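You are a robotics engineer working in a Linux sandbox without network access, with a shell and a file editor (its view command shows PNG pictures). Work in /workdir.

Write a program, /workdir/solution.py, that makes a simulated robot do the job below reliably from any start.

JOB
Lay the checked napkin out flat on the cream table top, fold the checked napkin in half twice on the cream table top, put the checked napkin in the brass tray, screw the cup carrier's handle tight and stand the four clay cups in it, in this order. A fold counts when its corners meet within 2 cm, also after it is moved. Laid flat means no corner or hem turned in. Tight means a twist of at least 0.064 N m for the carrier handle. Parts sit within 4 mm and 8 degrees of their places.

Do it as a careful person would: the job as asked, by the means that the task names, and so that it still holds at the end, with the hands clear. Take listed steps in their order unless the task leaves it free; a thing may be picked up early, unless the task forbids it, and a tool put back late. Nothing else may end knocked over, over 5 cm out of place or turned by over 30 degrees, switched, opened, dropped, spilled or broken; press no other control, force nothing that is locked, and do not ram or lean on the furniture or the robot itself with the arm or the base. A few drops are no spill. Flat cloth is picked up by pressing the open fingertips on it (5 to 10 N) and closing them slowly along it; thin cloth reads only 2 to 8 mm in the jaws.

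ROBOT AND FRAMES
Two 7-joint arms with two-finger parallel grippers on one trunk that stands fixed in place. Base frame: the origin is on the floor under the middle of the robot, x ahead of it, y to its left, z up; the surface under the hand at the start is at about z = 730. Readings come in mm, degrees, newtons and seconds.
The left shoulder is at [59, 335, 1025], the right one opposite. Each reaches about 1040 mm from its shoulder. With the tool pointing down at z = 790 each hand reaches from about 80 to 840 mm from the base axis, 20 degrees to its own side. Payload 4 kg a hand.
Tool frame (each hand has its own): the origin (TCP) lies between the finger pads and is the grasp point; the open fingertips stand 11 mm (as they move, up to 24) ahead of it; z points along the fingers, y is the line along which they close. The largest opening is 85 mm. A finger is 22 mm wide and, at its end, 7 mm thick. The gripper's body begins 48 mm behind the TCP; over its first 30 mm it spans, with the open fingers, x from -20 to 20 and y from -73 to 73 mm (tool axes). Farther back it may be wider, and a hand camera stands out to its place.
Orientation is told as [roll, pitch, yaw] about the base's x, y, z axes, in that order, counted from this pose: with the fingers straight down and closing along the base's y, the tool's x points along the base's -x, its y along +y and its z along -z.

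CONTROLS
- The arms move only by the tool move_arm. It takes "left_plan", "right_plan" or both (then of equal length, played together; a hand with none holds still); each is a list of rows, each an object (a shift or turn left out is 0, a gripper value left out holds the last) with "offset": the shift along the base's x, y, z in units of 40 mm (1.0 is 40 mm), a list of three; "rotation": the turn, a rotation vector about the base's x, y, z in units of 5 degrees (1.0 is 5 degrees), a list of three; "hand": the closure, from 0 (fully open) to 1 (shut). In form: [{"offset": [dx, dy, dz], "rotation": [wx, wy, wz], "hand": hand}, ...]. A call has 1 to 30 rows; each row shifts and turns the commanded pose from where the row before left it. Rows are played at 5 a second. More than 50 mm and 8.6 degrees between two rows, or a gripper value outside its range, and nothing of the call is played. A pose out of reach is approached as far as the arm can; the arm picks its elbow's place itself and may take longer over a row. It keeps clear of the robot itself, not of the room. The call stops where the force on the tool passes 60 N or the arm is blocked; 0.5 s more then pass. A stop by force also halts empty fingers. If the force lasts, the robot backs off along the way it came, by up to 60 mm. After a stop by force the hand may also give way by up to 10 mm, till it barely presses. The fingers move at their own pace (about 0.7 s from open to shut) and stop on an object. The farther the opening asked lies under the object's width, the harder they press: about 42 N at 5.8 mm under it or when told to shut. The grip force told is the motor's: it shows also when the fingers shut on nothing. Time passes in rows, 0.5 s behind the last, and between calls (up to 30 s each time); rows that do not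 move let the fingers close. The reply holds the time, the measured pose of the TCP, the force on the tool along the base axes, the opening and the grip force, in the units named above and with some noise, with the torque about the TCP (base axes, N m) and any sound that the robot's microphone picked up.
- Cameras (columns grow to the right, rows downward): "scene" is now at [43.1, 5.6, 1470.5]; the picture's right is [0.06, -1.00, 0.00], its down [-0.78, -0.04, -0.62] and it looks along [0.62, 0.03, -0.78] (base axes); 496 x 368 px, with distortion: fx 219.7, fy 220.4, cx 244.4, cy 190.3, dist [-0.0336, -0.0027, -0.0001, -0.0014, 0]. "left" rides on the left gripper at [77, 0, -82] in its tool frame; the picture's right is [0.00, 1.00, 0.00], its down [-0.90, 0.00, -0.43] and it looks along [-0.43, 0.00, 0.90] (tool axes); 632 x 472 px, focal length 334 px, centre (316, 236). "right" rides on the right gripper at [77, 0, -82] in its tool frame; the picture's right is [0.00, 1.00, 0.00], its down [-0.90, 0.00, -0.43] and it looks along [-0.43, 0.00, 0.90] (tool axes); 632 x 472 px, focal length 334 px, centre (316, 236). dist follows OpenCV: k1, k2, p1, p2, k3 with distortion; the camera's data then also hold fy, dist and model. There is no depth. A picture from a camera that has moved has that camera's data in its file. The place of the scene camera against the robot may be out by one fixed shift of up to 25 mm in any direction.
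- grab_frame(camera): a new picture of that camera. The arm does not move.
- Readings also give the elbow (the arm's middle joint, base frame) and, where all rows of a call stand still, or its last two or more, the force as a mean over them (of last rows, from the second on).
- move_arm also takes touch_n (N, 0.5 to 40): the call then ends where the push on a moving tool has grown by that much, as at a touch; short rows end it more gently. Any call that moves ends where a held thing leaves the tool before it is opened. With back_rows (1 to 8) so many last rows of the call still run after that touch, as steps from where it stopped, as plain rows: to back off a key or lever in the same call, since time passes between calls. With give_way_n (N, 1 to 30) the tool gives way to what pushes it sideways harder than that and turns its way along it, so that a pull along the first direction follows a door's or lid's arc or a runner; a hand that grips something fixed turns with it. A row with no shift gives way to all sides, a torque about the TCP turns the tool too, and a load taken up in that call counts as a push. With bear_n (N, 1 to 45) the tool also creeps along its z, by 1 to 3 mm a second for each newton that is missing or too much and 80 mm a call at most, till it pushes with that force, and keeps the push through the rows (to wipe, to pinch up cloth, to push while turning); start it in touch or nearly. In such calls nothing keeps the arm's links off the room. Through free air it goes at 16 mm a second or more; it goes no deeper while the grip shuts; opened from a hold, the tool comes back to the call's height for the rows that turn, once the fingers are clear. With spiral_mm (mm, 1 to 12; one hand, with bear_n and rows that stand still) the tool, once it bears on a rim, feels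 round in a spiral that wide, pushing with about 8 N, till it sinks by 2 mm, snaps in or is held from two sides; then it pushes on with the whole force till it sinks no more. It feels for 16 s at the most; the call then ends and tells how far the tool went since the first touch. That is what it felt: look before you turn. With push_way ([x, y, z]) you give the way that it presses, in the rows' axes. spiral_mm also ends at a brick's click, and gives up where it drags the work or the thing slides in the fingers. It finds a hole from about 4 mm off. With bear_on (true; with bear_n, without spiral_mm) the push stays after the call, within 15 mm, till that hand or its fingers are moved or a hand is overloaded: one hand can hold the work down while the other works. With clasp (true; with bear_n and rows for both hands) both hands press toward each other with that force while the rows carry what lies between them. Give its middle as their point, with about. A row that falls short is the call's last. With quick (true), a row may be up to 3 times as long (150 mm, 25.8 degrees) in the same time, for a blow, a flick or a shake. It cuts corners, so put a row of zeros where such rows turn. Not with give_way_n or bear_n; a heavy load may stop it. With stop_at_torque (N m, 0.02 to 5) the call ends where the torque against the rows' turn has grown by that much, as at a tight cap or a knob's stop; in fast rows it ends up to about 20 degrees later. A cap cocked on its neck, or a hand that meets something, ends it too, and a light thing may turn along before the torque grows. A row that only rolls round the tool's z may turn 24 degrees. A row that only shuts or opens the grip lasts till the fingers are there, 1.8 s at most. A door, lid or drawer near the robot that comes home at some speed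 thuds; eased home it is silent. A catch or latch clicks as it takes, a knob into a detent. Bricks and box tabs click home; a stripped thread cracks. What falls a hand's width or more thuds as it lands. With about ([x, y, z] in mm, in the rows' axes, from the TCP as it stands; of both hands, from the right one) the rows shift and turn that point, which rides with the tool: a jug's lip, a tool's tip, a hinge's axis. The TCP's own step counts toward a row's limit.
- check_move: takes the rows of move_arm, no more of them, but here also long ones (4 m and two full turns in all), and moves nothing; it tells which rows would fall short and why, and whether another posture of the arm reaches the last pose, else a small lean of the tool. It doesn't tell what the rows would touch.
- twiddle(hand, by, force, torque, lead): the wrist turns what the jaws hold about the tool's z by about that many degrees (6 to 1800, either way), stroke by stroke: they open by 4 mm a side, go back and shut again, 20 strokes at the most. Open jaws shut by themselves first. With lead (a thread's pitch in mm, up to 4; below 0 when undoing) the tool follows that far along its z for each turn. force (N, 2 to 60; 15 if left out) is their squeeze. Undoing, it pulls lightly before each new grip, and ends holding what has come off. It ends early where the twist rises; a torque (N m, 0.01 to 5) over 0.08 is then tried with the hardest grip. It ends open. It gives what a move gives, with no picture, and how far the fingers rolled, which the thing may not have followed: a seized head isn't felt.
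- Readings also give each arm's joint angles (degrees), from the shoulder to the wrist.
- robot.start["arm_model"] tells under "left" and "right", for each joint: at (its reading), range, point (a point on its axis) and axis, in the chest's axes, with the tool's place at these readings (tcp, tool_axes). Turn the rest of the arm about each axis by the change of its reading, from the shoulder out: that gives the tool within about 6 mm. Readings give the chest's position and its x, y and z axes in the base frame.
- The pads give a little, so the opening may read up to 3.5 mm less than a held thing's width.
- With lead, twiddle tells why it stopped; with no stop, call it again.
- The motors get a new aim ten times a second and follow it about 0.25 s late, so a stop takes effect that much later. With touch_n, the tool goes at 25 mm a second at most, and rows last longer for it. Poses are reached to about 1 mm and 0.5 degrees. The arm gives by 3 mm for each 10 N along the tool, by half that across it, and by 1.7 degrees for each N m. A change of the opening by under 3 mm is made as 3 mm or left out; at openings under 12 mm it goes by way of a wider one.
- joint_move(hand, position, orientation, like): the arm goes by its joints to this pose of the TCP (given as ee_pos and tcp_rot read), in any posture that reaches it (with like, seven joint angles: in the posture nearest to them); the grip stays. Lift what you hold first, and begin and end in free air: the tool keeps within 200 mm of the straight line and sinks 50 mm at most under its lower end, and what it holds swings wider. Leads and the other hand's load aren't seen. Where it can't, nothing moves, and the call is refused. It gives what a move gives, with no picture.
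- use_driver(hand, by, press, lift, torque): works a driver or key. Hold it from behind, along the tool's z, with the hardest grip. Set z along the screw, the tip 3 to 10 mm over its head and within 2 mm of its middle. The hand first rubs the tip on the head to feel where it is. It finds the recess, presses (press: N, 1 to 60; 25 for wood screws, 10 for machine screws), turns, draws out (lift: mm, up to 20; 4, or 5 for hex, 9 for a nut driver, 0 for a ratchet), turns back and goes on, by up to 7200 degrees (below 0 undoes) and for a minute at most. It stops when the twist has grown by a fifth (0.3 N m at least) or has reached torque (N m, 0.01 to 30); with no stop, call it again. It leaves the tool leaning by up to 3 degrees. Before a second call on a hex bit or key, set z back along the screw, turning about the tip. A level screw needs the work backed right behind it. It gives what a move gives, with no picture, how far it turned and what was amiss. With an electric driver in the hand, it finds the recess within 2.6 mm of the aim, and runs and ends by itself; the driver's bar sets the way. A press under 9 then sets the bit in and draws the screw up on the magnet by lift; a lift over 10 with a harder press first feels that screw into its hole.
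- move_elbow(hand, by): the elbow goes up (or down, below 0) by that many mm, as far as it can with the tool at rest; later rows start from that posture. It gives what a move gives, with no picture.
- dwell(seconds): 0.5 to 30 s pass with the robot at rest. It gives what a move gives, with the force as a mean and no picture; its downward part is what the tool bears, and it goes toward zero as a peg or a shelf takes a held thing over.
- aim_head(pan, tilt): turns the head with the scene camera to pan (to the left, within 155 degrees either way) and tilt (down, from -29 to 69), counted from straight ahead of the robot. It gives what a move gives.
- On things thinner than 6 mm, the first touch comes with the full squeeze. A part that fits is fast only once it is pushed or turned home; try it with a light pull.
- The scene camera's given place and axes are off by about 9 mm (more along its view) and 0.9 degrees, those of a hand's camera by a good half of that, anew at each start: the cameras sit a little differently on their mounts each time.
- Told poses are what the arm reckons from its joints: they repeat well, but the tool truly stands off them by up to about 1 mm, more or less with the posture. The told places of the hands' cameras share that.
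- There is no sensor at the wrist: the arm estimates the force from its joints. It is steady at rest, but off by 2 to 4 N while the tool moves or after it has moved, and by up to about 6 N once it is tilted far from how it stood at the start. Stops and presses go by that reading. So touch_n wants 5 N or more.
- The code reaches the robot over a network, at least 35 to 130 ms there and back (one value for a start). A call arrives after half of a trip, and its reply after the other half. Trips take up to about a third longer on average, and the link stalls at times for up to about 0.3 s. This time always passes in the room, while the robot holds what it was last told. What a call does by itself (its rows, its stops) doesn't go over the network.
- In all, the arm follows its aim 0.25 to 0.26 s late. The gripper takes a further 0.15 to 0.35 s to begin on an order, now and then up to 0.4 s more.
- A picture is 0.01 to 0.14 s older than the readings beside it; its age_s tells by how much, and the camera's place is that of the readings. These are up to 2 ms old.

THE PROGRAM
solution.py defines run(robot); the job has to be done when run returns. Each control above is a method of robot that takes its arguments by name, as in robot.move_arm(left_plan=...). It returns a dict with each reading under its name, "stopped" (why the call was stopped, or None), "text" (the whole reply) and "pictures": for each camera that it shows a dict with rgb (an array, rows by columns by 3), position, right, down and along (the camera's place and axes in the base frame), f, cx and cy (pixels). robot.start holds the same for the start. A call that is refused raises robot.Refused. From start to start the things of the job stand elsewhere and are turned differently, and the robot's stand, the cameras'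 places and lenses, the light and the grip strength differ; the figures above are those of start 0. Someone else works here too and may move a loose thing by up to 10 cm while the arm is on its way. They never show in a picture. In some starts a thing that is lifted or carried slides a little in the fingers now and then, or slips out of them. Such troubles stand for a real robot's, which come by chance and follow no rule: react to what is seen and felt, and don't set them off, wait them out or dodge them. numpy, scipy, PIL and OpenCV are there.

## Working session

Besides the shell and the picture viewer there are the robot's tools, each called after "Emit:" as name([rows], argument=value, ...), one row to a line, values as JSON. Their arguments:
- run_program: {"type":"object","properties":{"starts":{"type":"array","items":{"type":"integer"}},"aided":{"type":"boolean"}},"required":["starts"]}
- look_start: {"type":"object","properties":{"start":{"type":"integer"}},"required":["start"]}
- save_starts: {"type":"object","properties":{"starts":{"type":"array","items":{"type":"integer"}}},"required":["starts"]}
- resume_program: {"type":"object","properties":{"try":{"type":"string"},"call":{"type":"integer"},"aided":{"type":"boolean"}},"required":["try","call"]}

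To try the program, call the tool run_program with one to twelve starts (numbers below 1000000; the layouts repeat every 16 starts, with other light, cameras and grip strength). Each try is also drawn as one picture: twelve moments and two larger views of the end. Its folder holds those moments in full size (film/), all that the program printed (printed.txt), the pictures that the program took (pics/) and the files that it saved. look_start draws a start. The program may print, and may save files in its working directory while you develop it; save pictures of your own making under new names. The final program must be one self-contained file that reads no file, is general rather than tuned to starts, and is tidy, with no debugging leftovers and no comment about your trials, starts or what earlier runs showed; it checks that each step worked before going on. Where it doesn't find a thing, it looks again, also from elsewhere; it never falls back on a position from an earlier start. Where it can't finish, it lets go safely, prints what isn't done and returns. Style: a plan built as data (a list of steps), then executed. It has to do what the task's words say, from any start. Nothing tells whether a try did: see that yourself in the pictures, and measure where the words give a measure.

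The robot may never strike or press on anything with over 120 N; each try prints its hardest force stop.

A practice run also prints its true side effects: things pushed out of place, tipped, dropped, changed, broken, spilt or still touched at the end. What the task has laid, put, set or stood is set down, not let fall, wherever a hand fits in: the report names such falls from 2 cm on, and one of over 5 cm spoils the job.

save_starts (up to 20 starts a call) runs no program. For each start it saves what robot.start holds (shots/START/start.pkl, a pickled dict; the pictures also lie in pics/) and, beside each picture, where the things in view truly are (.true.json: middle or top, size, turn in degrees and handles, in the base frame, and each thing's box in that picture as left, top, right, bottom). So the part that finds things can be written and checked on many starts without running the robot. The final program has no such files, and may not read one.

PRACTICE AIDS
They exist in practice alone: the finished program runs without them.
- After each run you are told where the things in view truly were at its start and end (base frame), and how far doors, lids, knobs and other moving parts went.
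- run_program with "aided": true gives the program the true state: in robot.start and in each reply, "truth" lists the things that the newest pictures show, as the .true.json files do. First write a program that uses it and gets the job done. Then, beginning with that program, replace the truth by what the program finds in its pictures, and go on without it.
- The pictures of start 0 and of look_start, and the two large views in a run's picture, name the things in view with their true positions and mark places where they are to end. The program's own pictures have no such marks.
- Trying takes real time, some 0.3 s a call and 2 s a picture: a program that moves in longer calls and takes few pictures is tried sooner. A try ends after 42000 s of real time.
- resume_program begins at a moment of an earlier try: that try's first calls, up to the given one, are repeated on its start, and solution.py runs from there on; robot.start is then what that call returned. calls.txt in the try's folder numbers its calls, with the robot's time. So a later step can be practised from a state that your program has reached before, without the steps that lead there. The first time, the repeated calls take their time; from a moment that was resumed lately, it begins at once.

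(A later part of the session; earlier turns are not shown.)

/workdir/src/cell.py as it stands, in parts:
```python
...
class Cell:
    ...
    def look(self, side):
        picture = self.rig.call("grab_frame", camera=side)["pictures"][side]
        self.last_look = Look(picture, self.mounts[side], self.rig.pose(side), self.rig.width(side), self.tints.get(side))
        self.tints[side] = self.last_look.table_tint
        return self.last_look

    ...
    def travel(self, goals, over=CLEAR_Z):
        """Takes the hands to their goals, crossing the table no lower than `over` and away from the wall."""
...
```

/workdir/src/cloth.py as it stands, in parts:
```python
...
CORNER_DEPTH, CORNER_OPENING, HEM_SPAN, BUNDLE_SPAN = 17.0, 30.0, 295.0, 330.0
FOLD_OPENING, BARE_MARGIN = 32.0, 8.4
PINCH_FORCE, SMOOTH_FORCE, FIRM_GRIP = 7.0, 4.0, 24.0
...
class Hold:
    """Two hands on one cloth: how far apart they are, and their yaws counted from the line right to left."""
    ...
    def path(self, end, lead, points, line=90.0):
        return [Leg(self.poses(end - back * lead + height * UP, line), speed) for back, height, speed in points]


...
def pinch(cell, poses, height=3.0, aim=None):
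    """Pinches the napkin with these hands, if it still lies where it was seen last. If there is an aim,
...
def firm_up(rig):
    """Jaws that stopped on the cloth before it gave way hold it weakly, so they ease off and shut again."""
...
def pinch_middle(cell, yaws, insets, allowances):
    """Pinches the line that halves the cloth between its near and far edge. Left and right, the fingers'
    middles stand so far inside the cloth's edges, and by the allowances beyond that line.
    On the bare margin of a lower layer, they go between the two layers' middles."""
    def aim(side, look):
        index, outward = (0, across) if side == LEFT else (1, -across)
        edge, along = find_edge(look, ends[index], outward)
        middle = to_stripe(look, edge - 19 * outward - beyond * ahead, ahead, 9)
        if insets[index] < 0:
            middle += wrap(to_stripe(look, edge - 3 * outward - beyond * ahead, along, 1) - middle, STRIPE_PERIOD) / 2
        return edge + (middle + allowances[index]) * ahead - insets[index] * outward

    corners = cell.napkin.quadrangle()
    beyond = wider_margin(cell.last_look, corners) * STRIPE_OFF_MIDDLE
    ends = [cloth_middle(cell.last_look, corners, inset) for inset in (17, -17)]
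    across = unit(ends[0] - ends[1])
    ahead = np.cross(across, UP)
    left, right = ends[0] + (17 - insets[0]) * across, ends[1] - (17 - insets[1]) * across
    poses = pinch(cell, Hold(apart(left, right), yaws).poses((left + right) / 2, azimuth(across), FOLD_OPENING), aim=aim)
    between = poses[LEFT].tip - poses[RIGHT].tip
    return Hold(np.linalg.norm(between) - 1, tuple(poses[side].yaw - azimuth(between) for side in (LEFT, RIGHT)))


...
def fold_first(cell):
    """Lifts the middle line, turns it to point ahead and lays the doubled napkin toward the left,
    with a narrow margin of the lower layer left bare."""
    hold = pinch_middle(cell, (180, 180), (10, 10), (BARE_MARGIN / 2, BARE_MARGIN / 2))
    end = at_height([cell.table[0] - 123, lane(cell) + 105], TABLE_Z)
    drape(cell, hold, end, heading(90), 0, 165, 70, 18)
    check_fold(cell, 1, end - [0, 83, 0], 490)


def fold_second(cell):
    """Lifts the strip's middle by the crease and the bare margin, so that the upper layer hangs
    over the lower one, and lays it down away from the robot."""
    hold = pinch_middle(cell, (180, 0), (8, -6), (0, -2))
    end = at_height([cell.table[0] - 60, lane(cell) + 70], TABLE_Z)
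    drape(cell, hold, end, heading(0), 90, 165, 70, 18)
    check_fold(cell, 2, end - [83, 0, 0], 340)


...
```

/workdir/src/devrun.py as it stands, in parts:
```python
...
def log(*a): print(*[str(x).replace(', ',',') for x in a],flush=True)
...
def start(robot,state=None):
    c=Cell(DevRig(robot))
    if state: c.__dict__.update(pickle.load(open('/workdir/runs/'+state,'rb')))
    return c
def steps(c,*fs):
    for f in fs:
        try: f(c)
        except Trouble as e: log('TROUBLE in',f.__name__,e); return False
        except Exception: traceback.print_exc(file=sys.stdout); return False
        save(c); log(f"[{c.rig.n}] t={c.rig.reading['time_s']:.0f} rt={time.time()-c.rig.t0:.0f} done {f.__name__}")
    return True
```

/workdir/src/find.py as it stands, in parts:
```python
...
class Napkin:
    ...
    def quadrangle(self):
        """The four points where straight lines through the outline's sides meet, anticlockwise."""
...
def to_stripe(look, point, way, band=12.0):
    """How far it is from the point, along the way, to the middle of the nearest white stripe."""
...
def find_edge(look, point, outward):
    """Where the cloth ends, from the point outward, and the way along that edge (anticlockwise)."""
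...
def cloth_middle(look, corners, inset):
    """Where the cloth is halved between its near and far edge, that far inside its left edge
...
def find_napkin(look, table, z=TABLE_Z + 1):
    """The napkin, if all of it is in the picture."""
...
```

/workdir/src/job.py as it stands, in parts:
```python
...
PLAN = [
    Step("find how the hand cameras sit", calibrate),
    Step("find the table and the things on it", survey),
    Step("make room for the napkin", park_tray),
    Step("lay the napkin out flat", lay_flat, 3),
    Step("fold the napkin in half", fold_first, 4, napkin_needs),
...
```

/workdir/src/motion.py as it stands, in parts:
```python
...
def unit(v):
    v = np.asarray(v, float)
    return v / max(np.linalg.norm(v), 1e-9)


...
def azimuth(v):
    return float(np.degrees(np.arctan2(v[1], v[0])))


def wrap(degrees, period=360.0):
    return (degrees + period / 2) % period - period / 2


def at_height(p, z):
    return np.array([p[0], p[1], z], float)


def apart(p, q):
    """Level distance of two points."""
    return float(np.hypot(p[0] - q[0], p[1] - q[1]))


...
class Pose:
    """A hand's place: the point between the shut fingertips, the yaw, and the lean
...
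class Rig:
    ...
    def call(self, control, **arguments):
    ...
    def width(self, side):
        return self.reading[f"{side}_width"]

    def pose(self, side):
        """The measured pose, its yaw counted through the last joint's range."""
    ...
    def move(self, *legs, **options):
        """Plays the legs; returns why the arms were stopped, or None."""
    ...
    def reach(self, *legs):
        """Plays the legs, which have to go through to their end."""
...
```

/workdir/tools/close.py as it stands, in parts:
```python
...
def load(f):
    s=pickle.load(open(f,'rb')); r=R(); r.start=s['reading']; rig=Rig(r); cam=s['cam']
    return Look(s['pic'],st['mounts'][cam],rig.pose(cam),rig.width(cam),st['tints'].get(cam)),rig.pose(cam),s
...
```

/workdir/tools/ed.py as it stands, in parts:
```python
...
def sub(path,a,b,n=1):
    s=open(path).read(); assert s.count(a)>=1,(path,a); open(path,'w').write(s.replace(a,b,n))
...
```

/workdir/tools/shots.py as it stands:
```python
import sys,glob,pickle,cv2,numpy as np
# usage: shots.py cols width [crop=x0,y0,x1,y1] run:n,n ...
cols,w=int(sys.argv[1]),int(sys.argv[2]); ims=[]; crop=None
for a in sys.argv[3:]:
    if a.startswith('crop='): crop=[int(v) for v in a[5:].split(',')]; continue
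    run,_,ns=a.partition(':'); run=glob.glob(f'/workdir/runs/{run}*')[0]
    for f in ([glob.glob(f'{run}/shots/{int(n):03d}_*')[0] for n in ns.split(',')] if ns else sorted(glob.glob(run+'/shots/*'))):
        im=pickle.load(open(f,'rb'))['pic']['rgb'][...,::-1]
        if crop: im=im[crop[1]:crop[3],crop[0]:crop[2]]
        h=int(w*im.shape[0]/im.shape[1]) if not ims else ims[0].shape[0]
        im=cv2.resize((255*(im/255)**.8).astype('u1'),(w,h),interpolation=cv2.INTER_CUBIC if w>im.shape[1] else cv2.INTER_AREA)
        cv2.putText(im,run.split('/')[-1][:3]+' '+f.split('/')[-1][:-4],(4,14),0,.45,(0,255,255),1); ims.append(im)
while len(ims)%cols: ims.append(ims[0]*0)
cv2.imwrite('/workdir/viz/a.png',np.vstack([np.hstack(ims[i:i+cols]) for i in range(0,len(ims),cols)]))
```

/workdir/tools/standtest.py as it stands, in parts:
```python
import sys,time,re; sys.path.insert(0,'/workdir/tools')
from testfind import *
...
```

```bash
cd /workdir; ls runs/057_start139/shots runs/057_start139/states; sed -n 38,50p runs/057_start139/calls.txt | cut -c1-260; python3 - <<'E'
import pickle,glob,numpy as np
for f in sorted(glob.glob('runs/057_start139/shots/*'))[5:]:
    s=pickle.load(open(f,'rb')); r=s['reading']; print(f[-14:],r['right_ee_pos'],r['right_tcp_rot'],r['right_wrist_force'],r['right_joint angles'],[t['own_corners'][3] for t in s['truth'] if 'napkin' in t['name']])
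E
```

```text
runs/057_start139/shots:
004_right.pkl
006_left.pkl
008_right.pkl
010_right.pkl
014_right.pkl
016_right.pkl
027_right.pkl
029_right.pkl
039_right.pkl
041_right.pkl
048_right.pkl
050_right.pkl
060_right.pkl
062_right.pkl
069_right.pkl
071_right.pkl
077_right.pkl

runs/057_start139/states:
000.pkl
006.pkl
012.pkl
014.pkl
027.pkl
039.pkl
048.pkl
060.pkl
069.pkl
077.pkl
38 99.0 s move_arm
39 99.0 s grab_frame
40 102.3 s move_arm
41 102.4 s grab_frame
42 103.5 s move_arm
43 104.9 s move_arm
44 110.4 s move_arm
45 112.4 s move_arm
46 119.0 s move_arm
47 122.2 s move_arm
48 122.2 s grab_frame
49 125.5 s move_arm
50 125.5 s grab_frame
/016_right.pkl [595.9, -132.6, 813.1] [0.2, -0.1, 137.2] [0.1, 0.4, 0.0] [21.0, 48.5, 1.7, 76.7, -1.6, 55.1, -61.7] [[625.0, -52.0, 730.0]]
/027_right.pkl [512.6, -104.8, 1123.3] [-0.1, 13.0, 179.9] [-0.4, 0.8, -1.0] [26.5, 18.2, -5.6, 71.9, 8.7, 78.9, -32.6] [[649.0, -222.0, 731.0]]
/029_right.pkl [655.1, -297.7, 813.3] [0.0, 0.0, -107.9] [-0.4, 0.4, -0.5] [-4.6, 52.6, -15.5, 69.9, 14.3, 59.3, 59.7] [[649.0, -222.0, 731.0]]
/039_right.pkl [512.1, -103.7, 1122.8] [0.1, 13.1, 179.9] [1.2, 1.8, -0.7] [22.5, 18.6, -12.0, 71.8, 11.3, 79.2, -34.8] [[697.0, -260.0, 731.0]]
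/041_right.pkl [683.4, -245.4, 812.9] [-0.2, -0.1, 133.8] [0.1, 0.4, -0.4] [7.8, 55.6, 0.5, 60.9, -0.7, 63.5, -53.4] [[697.0, -260.0, 731.0]]
/048_right.pkl [511.0, -104.3, 1118.2] [0.4, 12.7, -179.8] [0.2, 0.6, 0.1] [24.4, 18.6, -9.1, 72.4, 10.2, 78.8, -33.7] [[698.0, -262.0, 731.0]]
/050_right.pkl [390.7, -252.7, 813.4] [-0.1, 0.2, -137.3] [0.3, 0.7, -0.3] [5.6, 27.5, -9.4, 124.6, 8.8, 28.4, 21.0] [[698.0, -262.0, 731.0]]
/060_right.pkl [511.4, -104.0, 1122.4] [-0.1, 13.0, 179.9] [0.0, 0.3, -0.6] [23.4, 18.4, -10.4, 72.1, 10.4, 78.9, -34.1] [[701.0, -260.0, 731.0]]
/062_right.pkl [686.9, -245.5, 813.6] [0.0, -0.1, 136.7] [-0.2, 0.2, 0.6] [8.1, 56.2, 1.3, 59.4, -1.3, 64.5, -50.1] [[701.0, -260.0, 731.0]]
/069_right.pkl [510.2, -105.2, 1116.7] [0.1, 13.1, 179.8] [-0.2, 0.1, -0.8] [25.2, 18.0, -7.8, 73.5, 9.8, 77.8, -33.7] [[701.0, -260.0, 731.0]]
/071_right.pkl [687.3, -245.3, 813.0] [0.1, -0.1, 136.4] [0.3, 0.5, -0.1] [8.9, 56.3, 3.2, 59.3, -3.0, 64.6, -49.4] [[701.0, -260.0, 731.0]]
/077_right.pkl [510.4, -106.0, 1116.9] [0.6, 13.0, 179.8] [-0.1, 0.5, 0.0] [25.6, 18.3, -7.5, 73.0, 10.1, 78.4, -34.0] [[704.0, -259.0, 731.0]]
```

```bash
cd /workdir; python3 tools/close.py 3 45 5 057_start139/state.pkl 731 057_start139:41,62,71; cp viz/a.png viz/b.png; ls runs/057_start130/shots | tr '\n' ' '; python3 tools/close.py 3 45 5 057_start130/state.pkl 731 057_start130:41,130,144; python3 -c "
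import cv2,numpy as np
cv2.imwrite('viz/a.png',np.vstack([cv2.imread('viz/b.png'),cv2.imread('viz/a.png')]))"
```

```text
004_right.pkl 006_left.pkl 008_right.pkl 010_right.pkl 014_right.pkl 016_right.pkl 027_right.pkl 029_right.pkl 039_right.pkl 041_right.pkl 051_right.pkl 053_right.pkl 054_left.pkl 062_right.pkl 064_right.pkl 065_left.pkl 074_right.pkl 076_right.pkl 078_right.pkl 080_right.pkl 090_right.pkl 092_right.pkl 103_right.pkl 105_right.pkl 115_right.pkl 117_right.pkl 128_right.pkl 130_right.pkl 142_right.pkl 144_right.pkl 154_right.pkl 156_right.pkl 157_left.pkl 166_right.pkl 168_right.pkl 169_left.pkl 177_right.pkl 179_right.pkl 181_right.pkl 185_right.pkl 187_right.pkl 194_right.pkl 196_right.pkl 198_right.pkl 202_left.pkl 204_left.pkl 206_left.pkl 208_left.pkl 210_left.pkl 213_left.pkl 216_left.pkl 251_left.pkl 253_left.pkl 256_left.pkl 258_left.pkl 261_left.pkl 266_left.pkl 269_left.pkl 274_left.pkl 277_left.pkl 282_left.pkl 285_left.pkl 290_left.pkl 292_left.pkl 
```

View /workdir/viz/a.png

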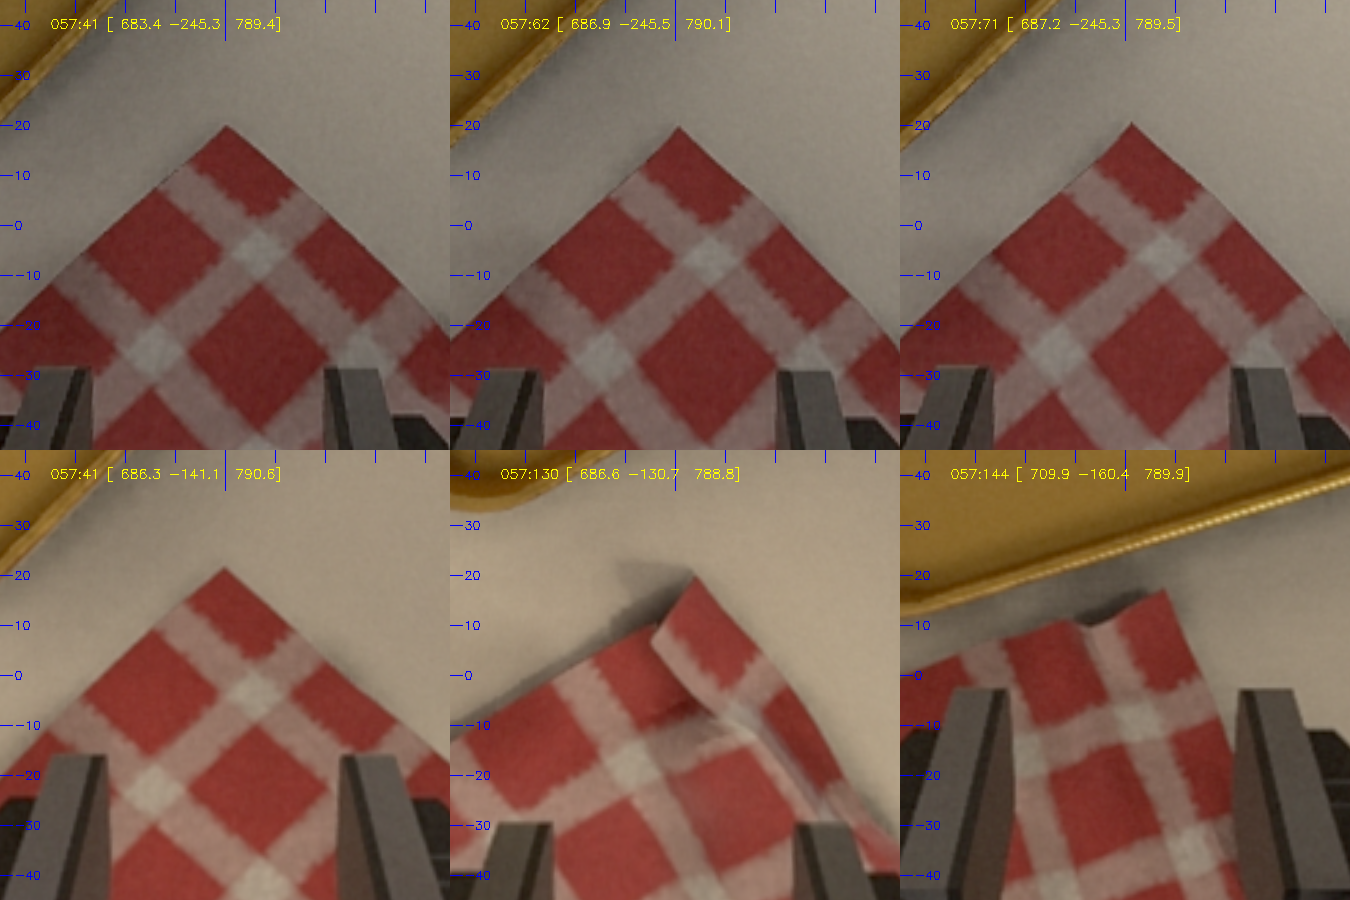

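```bash
cd /workdir
cat tools/ed.py; python3 - <<'E'
import sys; sys.path.insert(0,'/workdir/tools')
from ed import *
p='/workdir/src/cloth.py'
s=open(p).read()
s=s.replace("""        middle = to_stripe(look, edge - 19 * outward - beyond * ahead, ahead, 9)
        if insets[index] < 0:
            middle += wrap(to_stripe(look, edge - 3 * outward - beyond * ahead, along, 1) - middle, STRIPE_PERIOD) / 2
""","""        depth, band = (19, 9) if insets[index] > 0 else (4, 2)
        middle = to_stripe(look, edge - depth * outward - beyond * along * (along @ ahead), along, band) * (along @ ahead)
""")
s=s.replace("""    middles stand so far inside the cloth's edges, and by the allowances beyond that line.
    On the bare margin of a lower layer, they go between the two layers' middles.\"\"\"""","""    middles stand so far inside the cloth's edges, and by the allowances beyond that line.\"\"\"""")
s=s.replace("(10, 10), (BARE_MARGIN / 2, BARE_MARGIN / 2))","(10, 10), (OFF_MIDDLE, OFF_MIDDLE - 1))")
s=s.replace("FOLD_OPENING, BARE_MARGIN = 32.0, 8.4","FOLD_OPENING, OFF_MIDDLE = 32.0, 8.4")
s=s.replace("(8, -6), (0, -2))","(8, -4.5), (0, -1))")
open(p,'w').write(s)
E
cat > solution.py <<'E'
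import sys; sys.path.insert(0,'/workdir/src')
from devjob import *
def run(robot):
    c=start(robot,'047_start1/states/040.pkl'); c.napkin=find_napkin(c.look(RIGHT),c.table,732)
    steps(c,fold_first,fold_second)
E
grep -n "def pinch_middle" -A22 src/cloth.py
```

```text
import re
def sub(path,a,b,n=1):
    s=open(path).read(); assert s.count(a)>=1,(path,a); open(path,'w').write(s.replace(a,b,n))
def subf(path,name,new):
    s=open(path).read(); r=re.compile(r'^def '+name+r'\(.*?(?=^def |^@|^class |\Z)',re.S|re.M); assert r.search(s),name
    last=r.search(s).end()==len(s)
    open(path,'w').write(r.sub(lambda m:(new.strip('\n')+('\n' if last else '\n\n\n')) if new else '',s,1))
207:def pinch_middle(cell, yaws, insets, allowances):
208-    """Pinches the line that halves the cloth between its near and far edge. Left and right, the fingers'
209-    middles stand so far inside the cloth's edges, and by the allowances beyond that line."""
210-    def aim(side, look):
211-        index, outward = (0, across) if side == LEFT else (1, -across)
212-        edge, along = find_edge(look, ends[index], outward)
213-        depth, band = (19, 9) if insets[index] > 0 else (4, 2)
214-        middle = to_stripe(look, edge - depth * outward - beyond * along * (along @ ahead), along, band) * (along @ ahead)
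215-        return edge + (middle + allowances[index]) * ahead - insets[index] * outward
216-
217-    corners = cell.napkin.quadrangle()
218-    beyond = wider_margin(cell.last_look, corners) * STRIPE_OFF_MIDDLE
219-    ends = [cloth_middle(cell.last_look, corners, inset) for inset in (17, -17)]
220-    across = unit(ends[0] - ends[1])
221-    ahead = np.cross(across, UP)
222-    left, right = ends[0] + (17 - insets[0]) * across, ends[1] - (17 - insets[1]) * across
223-    poses = pinch(cell, Hold(apart(left, right), yaws).poses((left + right) / 2, azimuth(across), FOLD_OPENING), aim=aim)
224-    between = poses[LEFT].tip - poses[RIGHT].tip
225-    return Hold(np.linalg.norm(between) - 1, tuple(poses[side].yaw - azimuth(between) for side in (LEFT, RIGHT)))
226-
227-
228-def is_folded(napkin, folds):
229-    """Whether the outline is that of the napkin after so many folds."""
```

Emit:
resume_program(try="047_start1", call=40, aided=true)

```text
start 1: the program ran to its end; ended at 146 s after 23 calls; force stops 0; side effects: none; picture: runs/058_start1/film.png
truly, at the start (base frame, mm): checked napkin middle [676.0, -50.0, 746.0], its own corners [[720.0, 58.0, 738.0], [650.0, -24.0, 730.0], [648.0, -169.0, 757.0], [760.0, -65.0, 732.0]], 19% lying open; cream table top top [670.0, 10.0, 730.0], turned -90.0 degrees; tea tray top [555.0, -289.0, 734.0], turned -81.0 degrees; cup carrier middle [465.0, 384.0, 753.0], turned 96.0 degrees; clay tea cup middle [615.0, 265.0, 762.0], turned -154.0 degrees; clay tea cup middle [611.0, 405.0, 762.0], turned 141.0 degrees; clay tea cup middle [710.0, 442.0, 762.0], turned -91.0 degrees; clay tea cup middle [715.0, 275.0, 762.0], turned -89.0 degrees; carrier handle middle [674.0, 161.0, 793.0], turned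 -57.0 degrees; brass tray middle [555.0, -289.0, 741.0], turned -81.0 degrees
truly, at the end (base frame, mm): checked napkin middle [541.0, -25.0, 734.0], its own corners [[454.0, -96.0, 731.0], [459.0, -110.0, 731.0], [459.0, -111.0, 738.0], [459.0, -90.0, 738.0]], 25% lying open; cream table top top [670.0, 10.0, 730.0], turned -90.0 degrees; tea tray top [854.0, -335.0, 734.0], turned -90.0 degrees; cup carrier middle [465.0, 384.0, 753.0], turned 96.0 degrees; clay tea cup middle [615.0, 265.0, 762.0], turned -154.0 degrees; clay tea cup middle [611.0, 405.0, 762.0], turned 141.0 degrees; clay tea cup middle [710.0, 442.0, 762.0], turned -91.0 degrees; clay tea cup middle [715.0, 275.0, 762.0], turned -89.0 degrees; carrier handle middle [674.0, 161.0, 793.0], turned -57.0 degrees; carrier leaflet middle [863.0, 215.0, 863.0], turned -88.0 degrees
   aim l[8.6,3.3] at[1.0,-1.5,2.0] r[7.4,0.5] at[1.3,0.0,1.6]
   pinch l[-132,39] y270 l0  r[-131,-264] y270 l0  6.8:1.9,33,9/1.9,34,8
[12] nap 0.49 s[337,168,330,159] b[2,9,0,2] | top-bot far[1,0][9,16,1] near[2,3][7,13,2] len 333/335
[12] t=120 rt=189 done fold_first
   aim l[-0.0,-0.3] at[0.2,-1.4,2.4] r[-8.1,-1.7] at[1.6,1.6,1.5]
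   pinch l[-124,-10] y271 l0  r[-122,-170] y91 l0  32.1:2.9,7,6/1.6,34,9 33.9:1.9,34,1/1.6,34,9
[23] nap 0.24 s[159,167,161,169] b[3,3,1,4] | GAP 21 [[0,-4,6,1],[1,1,-8,1],[2,1,-9,8],[3,1,12,8]]
[23] t=146 rt=460 done fold_second
```

```bash
cd /workdir
python3 - <<'E'
import sys; sys.path.insert(0,'/workdir/tools')
from ed import *
p='/workdir/src/cloth.py'
sub(p,"def pinch_middle(cell, yaws, insets, allowances):","def pinch_middle(cell, yaws, insets, allowances, slant=0):")
sub(p,"""    poses = pinch(cell, Hold(apart(left, right), yaws).poses((left + right) / 2, azimuth(across), FOLD_OPENING), aim=aim)
    between = poses[LEFT].tip - poses[RIGHT].tip
    return Hold(np.linalg.norm(between) - 1, tuple(poses[side].yaw - azimuth(between) for side in (LEFT, RIGHT)))""",
"""    slanted = Hold(apart(left, right), (yaws[0] + slant, yaws[1] - slant))
    poses = pinch(cell, slanted.poses((left + right) / 2, azimuth(across), FOLD_OPENING), aim=aim)
    return Hold(apart(poses[LEFT].tip, poses[RIGHT].tip) - 1, yaws)""")
sub(p,"(10, 10), (OFF_MIDDLE, OFF_MIDDLE - 1))","(12, 12), (4, 3), 20)")
E
cat > solution.py <<'E'
import sys; sys.path.insert(0,'/workdir/src')
from devjob import *
def run(robot):
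    c=start(robot,'047_start1/states/040.pkl'); c.napkin=find_napkin(c.look(RIGHT),c.table,732)
    steps(c,fold_first)
E
```

```text
(no output)
```

Emit:
resume_program(try="047_start1", call=40, aided=true)

```text
start 1: the program ran to its end; ended at 125 s after 12 calls; force stops 0; side effects: none; picture: runs/059_start1/film.png
truly, at the start (base frame, mm): checked napkin middle [676.0, -50.0, 746.0], its own corners [[720.0, 58.0, 738.0], [650.0, -24.0, 730.0], [648.0, -169.0, 757.0], [760.0, -65.0, 732.0]], 19% lying open; cream table top top [670.0, 10.0, 730.0], turned -90.0 degrees; tea tray top [555.0, -289.0, 734.0], turned -81.0 degrees; cup carrier middle [465.0, 384.0, 753.0], turned 96.0 degrees; clay tea cup middle [615.0, 265.0, 762.0], turned -154.0 degrees; clay tea cup middle [611.0, 405.0, 762.0], turned 141.0 degrees; clay tea cup middle [710.0, 442.0, 762.0], turned -91.0 degrees; clay tea cup middle [715.0, 275.0, 762.0], turned -89.0 degrees; carrier handle middle [674.0, 161.0, 793.0], turned -57.0 degrees; brass tray middle [555.0, -289.0, 741.0], turned -81.0 degrees
truly, at the end (base frame, mm): checked napkin middle [544.0, -68.0, 733.0], its own corners [[716.0, -149.0, 733.0], [701.0, -158.0, 732.0], [366.0, -135.0, 735.0], [381.0, -138.0, 738.0]], 48% lying open; cream table top top [670.0, 10.0, 730.0], turned -90.0 degrees; tea tray top [854.0, -335.0, 734.0], turned -90.0 degrees; cup carrier middle [465.0, 384.0, 753.0], turned 96.0 degrees; clay tea cup middle [615.0, 265.0, 762.0], turned -154.0 degrees; clay tea cup middle [611.0, 405.0, 762.0], turned 141.0 degrees; clay tea cup middle [710.0, 442.0, 762.0], turned -91.0 degrees; clay tea cup middle [715.0, 275.0, 762.0], turned -89.0 degrees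; carrier handle middle [674.0, 161.0, 793.0], turned -57.0 degrees; carrier leaflet middle [863.0, 215.0, 863.0], turned -88.0 degrees
   aim l[4.6,3.2] at[2.2,-0.6,2.1] r[3.4,0.4] at[2.0,0.7,1.5]
   pinch l[-132,37] y290 l0  r[-131,-262] y250 l0  11.6:6.4,10,9/1.9,34,9
[12] nap 0.47 s[344,161,329,154] b[8,8,1,2] | top-bot far[1,0][15,9,1] near[2,3][15,-3,3] len 336/335
[12] t=125 rt=179 done fold_first
```

```bash
cd /workdir
python3 - <<'E'
import sys; sys.path.insert(0,'/workdir/tools')
from ed import *
p='/workdir/src/cloth.py'
sub(p,"def pinch_middle(cell, yaws, insets, allowances, slant=0):","def pinch_middle(cell, yaws, insets, allowances):")
sub(p,"""    slanted = Hold(apart(left, right), (yaws[0] + slant, yaws[1] - slant))
    poses = pinch(cell, slanted.poses((left + right) / 2, azimuth(across), FOLD_OPENING), aim=aim)
""","""    poses = pinch(cell, Hold(apart(left, right), yaws).poses((left + right) / 2, azimuth(across), FOLD_OPENING), aim=aim)
""")
sub(p,"(12, 12), (4, 3), 20)","(10, 10), (0, -1))")
E
cat src/exp4.py; ls runs/047_start1/states
cat > solution.py <<'E'
import sys; sys.path.insert(0,'/workdir/src')
from devjob import *
def run(robot):
    c=start(robot,'047_start1/states/052.pkl'); rig=c.rig; c.napkin=find_napkin(c.look(RIGHT),c.table,732)
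    k=c.napkin.quadrangle(); m=cloth_middle(c.last_look,k,-17); out=unit(m-cloth_middle(c.last_look,k,17)); yaw=azimuth(-out)
    P=lambda inset,z,w=32:{RIGHT:Pose(at_height(e-inset*out,TABLE_Z+z),yaw,width=w)}
    e=m+17*out; c.travel(P(-17,50)); e,along=find_edge(c.look(RIGHT),m,out); log('edge',e)
    def show(t): log(t,rig.n+1,np.round(rig.pose(RIGHT).tip-e,1),rig.width(RIGHT),rig.reading['right_grasp_force'],rig.reading['right_wrist_force']); c.look(RIGHT)
    rig.reach(Leg(P(-17,3),speed=140)); rig.call('move_arm',bear_n=5,right_plan=[{}]*4); show('table'); z0=rig.pose(RIGHT).tip[2]-TABLE_Z
    rig.move(Leg(P(-17,20))); rig.reach(Leg(P(-17,z0+2),speed=100)); show('low')
    rig.reach(Leg(P(-2,z0+2),speed=40)); show('pushed')
    rig.call('move_arm',bear_n=7,right_plan=[{}]*4); show('pressed')
    rig.call('move_arm',right_plan=[{'hand':1.0}]); firm_up(rig); show('shut')
    rig.move(Leg(P(-2,35,None))); show('lifted')
E
```

```text
from devjob import *
def gather(c,tag,k0,cams=(RIGHT,)):
    d=c.rig
    for s in cams: d.pic(s)
    k=d.corners(); m=(k-k0)[:,0]; f=sorted(range(4),key=lambda i:-k0[i,0]); a,b=[sorted(p,key=lambda i:k0[i,2]) for p in(f[:2],f[2:])]
    log(f'  [{d.n}] rt{time.time()-d.t0:.0f}',tag,*d.grips[-3:],f"top {m[b[1]]-m[a[1]]:.0f} bottom {m[b[0]]-m[a[0]]:.0f}"); d.grips=[]; return k
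def strip_pinch(c,op=28,force=7,inl=12,inr=12,dx=0,lean=0,first=None,sides=(LEFT,RIGHT),order=False):
    d=c.rig; q=c.napkin.quadrangle(); left,right=(cloth_middle(c.strip_look,q,i) for i in(17,-17)); across=unit(left-right); ahead=np.cross(across,UP)
    left,right=left+(17-inl)*across+dx*ahead,right-(17-inr)*across+dx*ahead
    hold,line=Hold(apart(left,right),(180,0)),azimuth(left-right); poses=hold.poses((left+right)/2,line,op)
    poses[RIGHT]=poses[RIGHT].but(lean=lean*across); poses={s:poses[s] for s in sides}
    over=lambda mm:{s:p.but(tip=at_height(p.tip,730+mm+11*np.sin(np.radians(np.linalg.norm(p.lean))))) for s,p in poses.items()}
    c.travel(over(25),over=750); d.reach(Leg(over(3),speed=140))
    d.call('move_arm',bear_n=force,**{f'{s}_plan':[{}]*4 for s in poses})
    rows=([{'hand':closure(w)} for w in first] if first else [])+[{'hand':1.}]
    if order:
        for s in poses: d.call('move_arm',**{f'{s}_plan':rows})
    else: d.call('move_arm',**{f'{s}_plan':rows for s in poses})
    firm_up(d); return hold,poses
def undo(c,poses,op):
    d=c.rig; d.call('move_arm',bear_n=5,**{f'{s}_plan':[{},{'hand':closure(op)},{}] for s in poses}); d.move(Leg({s:p.but(tip=at_height(p.tip,755)) for s,p in poses.items()}))
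def see_strip(c):
    c.strip_look=c.look(RIGHT); c.napkin=find_napkin(c.strip_look,c.table,732); return c.rig.corners()
def finish2(c,hold):
    end = at_height([c.table[0] - 60, lane(c) + 70], TABLE_Z); drape(c, hold, end, heading(0), 90, 165, 70, 18); cloth.see_napkin(c,end-[83,0,0],340)
def strip_poses(c,op=28,inl=12,inr=12,dx=0,lean=0,slant=0):
    q=c.napkin.quadrangle(); left,right=(cloth_middle(c.strip_look,q,i) for i in(17,-17)); across=unit(left-right); ahead=np.cross(across,UP)
    left,right=left+(17-inl)*across+dx*ahead,right-(17-inr)*across+dx*ahead
    hold,line=Hold(apart(left,right),(180,slant)),azimuth(left-right); poses=hold.poses((left+right)/2,line,op)
    poses[RIGHT]=poses[RIGHT].but(lean=lean*across); return hold,poses
def press(c,poses,force=7):
    d=c.rig; over=lambda mm:{s:p.but(tip=at_height(p.tip,730+mm+11*np.sin(np.radians(np.linalg.norm(p.lean))))) for s,p in poses.items()}
    c.travel(over(25),over=750); d.reach(Leg(over(3),speed=140)); d.call('move_arm',bear_n=force,**{f'{s}_plan':[{}]*4 for s in poses})
def wlog(c): r=c.rig.reading; return '/'.join(f"{r[a+'_width']},{r[a+'_grasp_force']:.0f},{r[a+'_wrist_force'][2]:.0f}" for a in(LEFT,RIGHT))
def standing(c,poses,k,to=13,lift=4.,pics=True):
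    d=c.rig; z=lambda:'/'.join(f'{d.pose(s).tip[2]:.1f}' for s in poses)
    d.call('move_arm',**{f'{s}_plan':[{'hand':closure(to)}] for s in poses}); gather(c,wlog(c)+' z'+z(),k,(RIGHT,) if pics else ())
    d.move(Leg({s:d.pose(s).shifted(lift*UP) for s in poses})); gather(c,wlog(c)+' z'+z(),k,())
    d.call('move_arm',**{f'{s}_plan':[{'hand':1.}] for s in poses}); gather(c,'shut z'+z(),k,(RIGHT,) if pics else ())
def stage(c,tag):
    d=c.rig; m=(d.pose(LEFT).tip+d.pose(RIGHT).tip)/2; k=d.corners()-[m[0],m[1],730]
    log(f'  [{d.n}] rt{time.time()-d.t0:.0f}',tag,f'z{m[2]-730:.0f}',wlog(c),r0(k[c.order]))
def set_order(c,k):
    f=sorted(range(4),key=lambda i:-k[i,0]); a,b=[sorted(p,key=lambda i:k[i,2]) for p in(f[:2],f[2:])]; c.order=[a[1],a[0],b[0],b[1]]
def drape_logged(c,hold,hang=165,drag=70,nudge=18,pics=False):
    d=c.rig; end=at_height([c.table[0]-60,lane(c)+70],TABLE_Z); lead=heading(0); l,r=d.pose(LEFT).tip,d.pose(RIGHT).tip; stage(c,'pinched')
    d.move(Leg(hold.poses(at_height((l+r)/2,TABLE_Z+160),azimuth(l-r)),speed=200)); stage(c,'lift')
    pts=[(hang+drag,hang+30,240),(hang+drag,hang,100),(0.75*hang,0.72*hang,200),(45,30,200),(0,7,110)]
    d.move(*hold.path(end,lead,pts[:2])); stage(c,'hang')
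    if pics: d.pic(RIGHT); d.pic(LEFT)
    d.move(*hold.path(end,lead,pts[2:3])); stage(c,'third')
    if pics: d.pic(RIGHT)
    d.move(*hold.path(end,lead,pts[3:])); stage(c,'laid')
    d.move(Leg(hold.poses(end+7*UP,90,22),rows=2),Leg(hold.poses(end+7*UP,90),rows=2),*hold.path(end,lead,[(-nudge,8,50),(-nudge-3,60,240)]))
    cloth.see_napkin(c,end-[83,0,0],340)
000.pkl
006.pkl
012.pkl
014.pkl
027.pkl
040.pkl
052.pkl
063.pkl
```

Emit:
resume_program(try="047_start1", call=52, aided=true)

```text
start 1: the program ran to its end; ended at 145 s after 18 calls; force stops 0; side effects: tea napkin is still touched; picture: runs/060_start1/film.png
truly, at the start (base frame, mm): checked napkin middle [676.0, -50.0, 746.0], its own corners [[720.0, 58.0, 738.0], [650.0, -24.0, 730.0], [648.0, -169.0, 757.0], [760.0, -65.0, 732.0]], 19% lying open; cream table top top [670.0, 10.0, 730.0], turned -90.0 degrees; tea tray top [555.0, -289.0, 734.0], turned -81.0 degrees; cup carrier middle [465.0, 384.0, 753.0], turned 96.0 degrees; clay tea cup middle [615.0, 265.0, 762.0], turned -154.0 degrees; clay tea cup middle [611.0, 405.0, 762.0], turned 141.0 degrees; clay tea cup middle [710.0, 442.0, 762.0], turned -91.0 degrees; clay tea cup middle [715.0, 275.0, 762.0], turned -89.0 degrees; carrier handle middle [674.0, 161.0, 793.0], turned -57.0 degrees; brass tray middle [555.0, -289.0, 741.0], turned -81.0 degrees
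truly, at the end (base frame, mm): checked napkin middle [546.0, -84.0, 736.0], its own corners [[691.0, -180.0, 737.0], [682.0, -179.0, 732.0], [393.0, -163.0, 735.0], [406.0, -167.0, 738.0]], 46% lying open; cream table top top [670.0, 10.0, 730.0], turned -90.0 degrees; tea tray top [854.0, -335.0, 734.0], turned -90.0 degrees; cup carrier middle [465.0, 384.0, 753.0], turned 96.0 degrees; clay tea cup middle [615.0, 265.0, 762.0], turned -154.0 degrees; clay tea cup middle [611.0, 405.0, 762.0], turned 141.0 degrees; clay tea cup middle [710.0, 442.0, 762.0], turned -91.0 degrees; clay tea cup middle [715.0, 275.0, 762.0], turned -89.0 degrees; carrier handle middle [674.0, 161.0, 793.0], turned -57.0 degrees; brass tray middle [854.0, -335.0, 741.0], turned -90.0 degrees; carrier leaflet middle [863.0, 215.0, 863.0], turned -88.0 degrees
edge [ 551.1118054  -155.20351634  730.        ]
table 6 [  0.1 -16.3  -0.2] 32.3 0.1 [-0.1,-0.7,6.4]
low 9 [  0.1 -17.    2. ] 32.3 0.1 [0.4,0.3,-0.3]
pushed 11 [ 0.3 -2.5  2.1] 32.3 0.0 [0.4,0.6,-0.7]
pressed 13 [ 1.4 -1.7  1.1] 32.8 0.8 [-1.3,-0.4,7.7]
shut 16 [ 2.6 -0.6  2.4] 1.9 32.2 [1.5,1.3,-0.2]
lifted 18 [-2.4 -3.3 29. ] 1.9 33.2 [-0.5,1.4,-0.7]
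```

```bash
cd /workdir; python3 tools/shots.py 3 520 crop=186,240,446,435 060:6,9,11,13,16,18
```

```text
(no output)
```

View /workdir/viz/a.png

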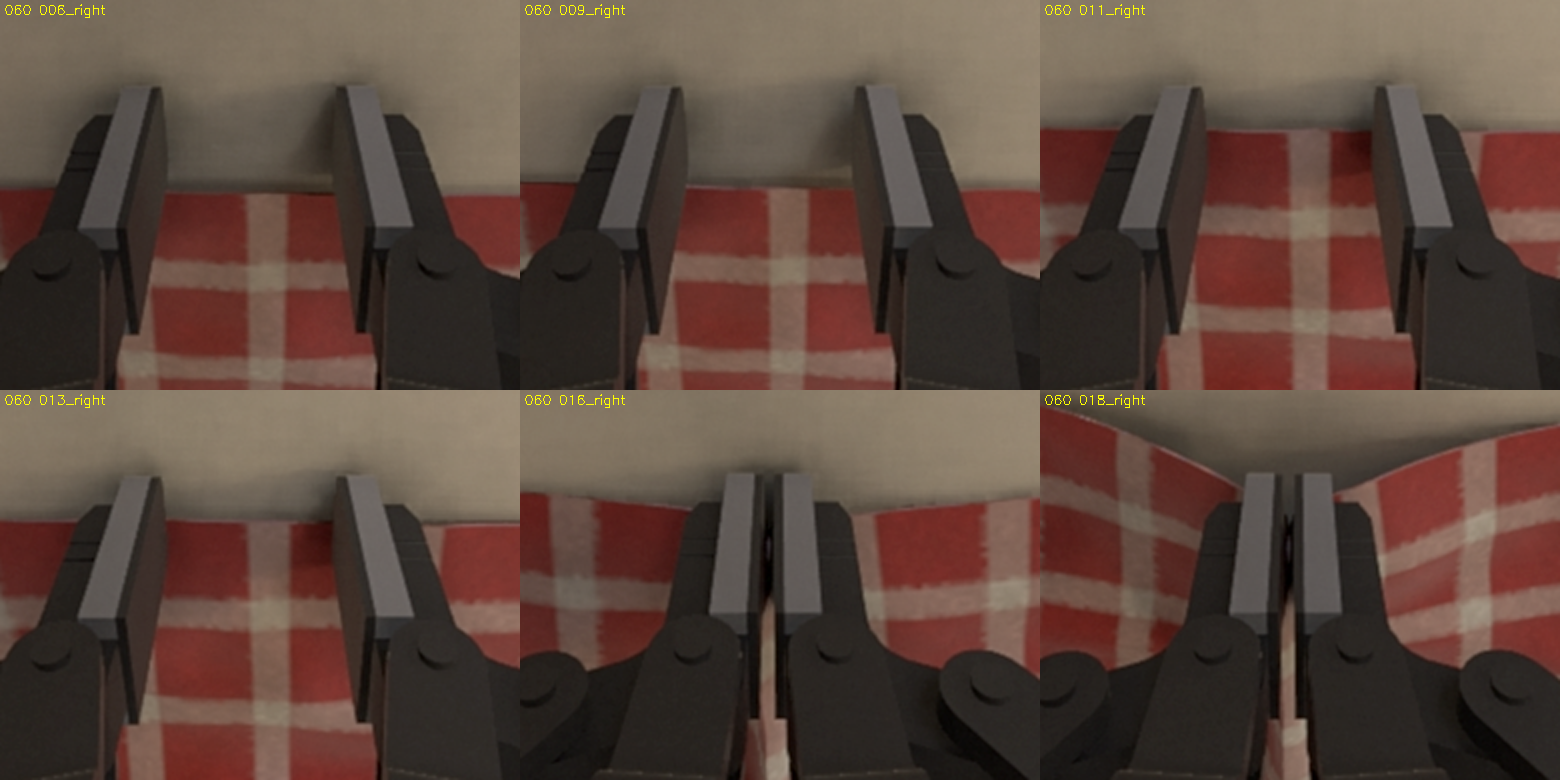

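```bash
cd /workdir
python3 - <<'E'
import sys; sys.path.insert(0,'/workdir/tools')
from ed import *
p='/workdir/src/cloth.py'
sub(p,"""        depth, band = (19, 9) if insets[index] > 0 else (4, 2)
        middle = to_stripe(look, edge - depth * outward - beyond * along * (along @ ahead), along, band) * (along @ ahead)
""","""        middle = to_stripe(look, edge - 19 * outward - beyond * ahead, ahead, 9)
""")
sub(p,"edge, along = find_edge(look, ends[index], outward)","edge = find_edge(look, ends[index], outward)[0]")
sub(p,"(8, -4.5), (0, -1))","(8, -3), (0, -10))")
E
cat > solution.py <<'E'
import sys; sys.path.insert(0,'/workdir/src')
from devjob import *
def run(robot):
    c=start(robot,'047_start1/states/052.pkl'); c.napkin=find_napkin(c.look(RIGHT),c.table,732)
    steps(c,fold_second)
E
```

```text
(no output)
```

Emit:
resume_program(try="047_start1", call=52, aided=true)

```text
start 1: the program ran to its end; ended at 151 s after 12 calls; force stops 0; side effects: none; picture: runs/061_start1/film.png
truly, at the start (base frame, mm): checked napkin middle [676.0, -50.0, 746.0], its own corners [[720.0, 58.0, 738.0], [650.0, -24.0, 730.0], [648.0, -169.0, 757.0], [760.0, -65.0, 732.0]], 19% lying open; cream table top top [670.0, 10.0, 730.0], turned -90.0 degrees; tea tray top [555.0, -289.0, 734.0], turned -81.0 degrees; cup carrier middle [465.0, 384.0, 753.0], turned 96.0 degrees; clay tea cup middle [615.0, 265.0, 762.0], turned -154.0 degrees; clay tea cup middle [611.0, 405.0, 762.0], turned 141.0 degrees; clay tea cup middle [710.0, 442.0, 762.0], turned -91.0 degrees; clay tea cup middle [715.0, 275.0, 762.0], turned -89.0 degrees; carrier handle middle [674.0, 161.0, 793.0], turned -57.0 degrees; brass tray middle [555.0, -289.0,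 741.0], turned -81.0 degrees
truly, at the end (base frame, mm): checked napkin middle [534.0, -10.0, 735.0], its own corners [[452.0, -92.0, 731.0], [470.0, -14.0, 733.0], [425.0, -59.0, 734.0], [467.0, -105.0, 734.0]], 30% lying open; cream table top top [670.0, 10.0, 730.0], turned -90.0 degrees; tea tray top [854.0, -335.0, 734.0], turned -90.0 degrees; cup carrier middle [465.0, 384.0, 753.0], turned 96.0 degrees; clay tea cup middle [615.0, 265.0, 762.0], turned -154.0 degrees; clay tea cup middle [611.0, 405.0, 762.0], turned 141.0 degrees; clay tea cup middle [710.0, 442.0, 762.0], turned -91.0 degrees; clay tea cup middle [715.0, 275.0, 762.0], turned -89.0 degrees; carrier handle middle [674.0, 161.0, 793.0], turned -57.0 degrees; carrier leaflet middle [863.0, 215.0, 863.0], turned -88.0 degrees
   aim l[0.8,-4.2] at[0.7,-0.4,2.4] r[-10.8,-1.3] at[2.4,1.0,1.9]
   pinch l[-122,-10] y271 l0  r[-119,-166] y91 l0  38.5:4.0,6,6/6.7,12,8 40.3:2.4,34,3/6.7,13,8
[12] nap 0.29 s[199,170,168,197] b[35,5,1,6] | 0.3
TROUBLE in fold_second its edges do not meet
```

```bash
cd /workdir
cat tools/plancheck.py; python3 tools/close.py 2 50 5 057_start130/state.pkl 732 057_start130:64,168; cp viz/a.png viz/b.png;  python3 tools/close.py 2 50 5 047_start1/state.pkl 732 056:14 058:14; python3 -c "
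import cv2,numpy as np
cv2.imwrite('viz/a.png',np.vstack([cv2.imread('viz/b.png')[:330],cv2.imread('viz/a.png')[:330]]))"
```

```text
# offline: can every layout's handle and cups be planned?
import sys,json,time; sys.path.insert(0,'/workdir/src')
from carrier import *
def r0(a): return np.round(np.array(a,float)).astype(int).tolist()
for s in range(16):
    T={}
    for t in json.load(open(f'/workdir/shots/{s}/pics/000_scene.true.json'))['things']: T.setdefault(t['name'],[]).append(t)
    if not all(k in T for k in('cup carrier','carrier handle','clay tea cup','cream table top')): print(s,'missing',list(T)); continue
    c=Cell(None); c.table=at_height(T['cream table top'][0]['top'],730); c.tray=(c.at(-80,-320),0.); k=T['cup carrier'][0]
    c.carrier=(at_height(k['centre'],730),k['yaw']); c.handle=at_height(T['carrier handle'][0]['centre'],730); c.cups=[at_height(t['centre'],730) for t in T['clay tea cup']]
    def d(g,p,but): return f"y{p.yaw:.0f}/{c.clearance(p,g.opening,but):.0f}"
    def show(g,r): return f"l{np.dot(r[2].lean,heading(r[2].yaw)):.0f} {d(g,r[2],r[0])}>{d(g,r[3],r[0])}"
    o=f"{s} T{r0(c.table[:2])}"; t0=time.time()
    try:
        m=c.carrier[0]; sh=np.clip(m,[NEAREST_CARRIER,-np.inf,0],[np.inf,c.wall()-WALL_ROOM+4,np.inf])-m; o+=f' C{r0(m[:2])}'
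        if np.linalg.norm(sh)>=8: o+=f" stud{r0(sh[:2])} "+show(BY_STUD,plan_transfer(c,BY_STUD,[c.carrier[0]],[c.carrier[0]+sh])); c.carrier=(c.carrier[0]+sh,c.carrier[1])
        o+=' H '+show(BY_KNOB,plan_transfer(c,BY_KNOB,[c.handle],[c.carrier[0]+37*UP])); c.handle=c.carrier[0]+37*UP
        e=holes(c)
        while any(u[2]<731 for u in c.cups):
            r=plan_transfer(c,BY_RIM,[u for u in c.cups if u[2]<731],e); o+=' | '+show(BY_RIM,r)
            c.cups=[u for u in c.cups if u is not r[0]]+[r[1]]; e=[h for h in e if h is not r[1]]
    except Trouble as x: o+=f' TROUBLE {x}'
    print(o,f'{time.time()-t0:.0f}s')
```

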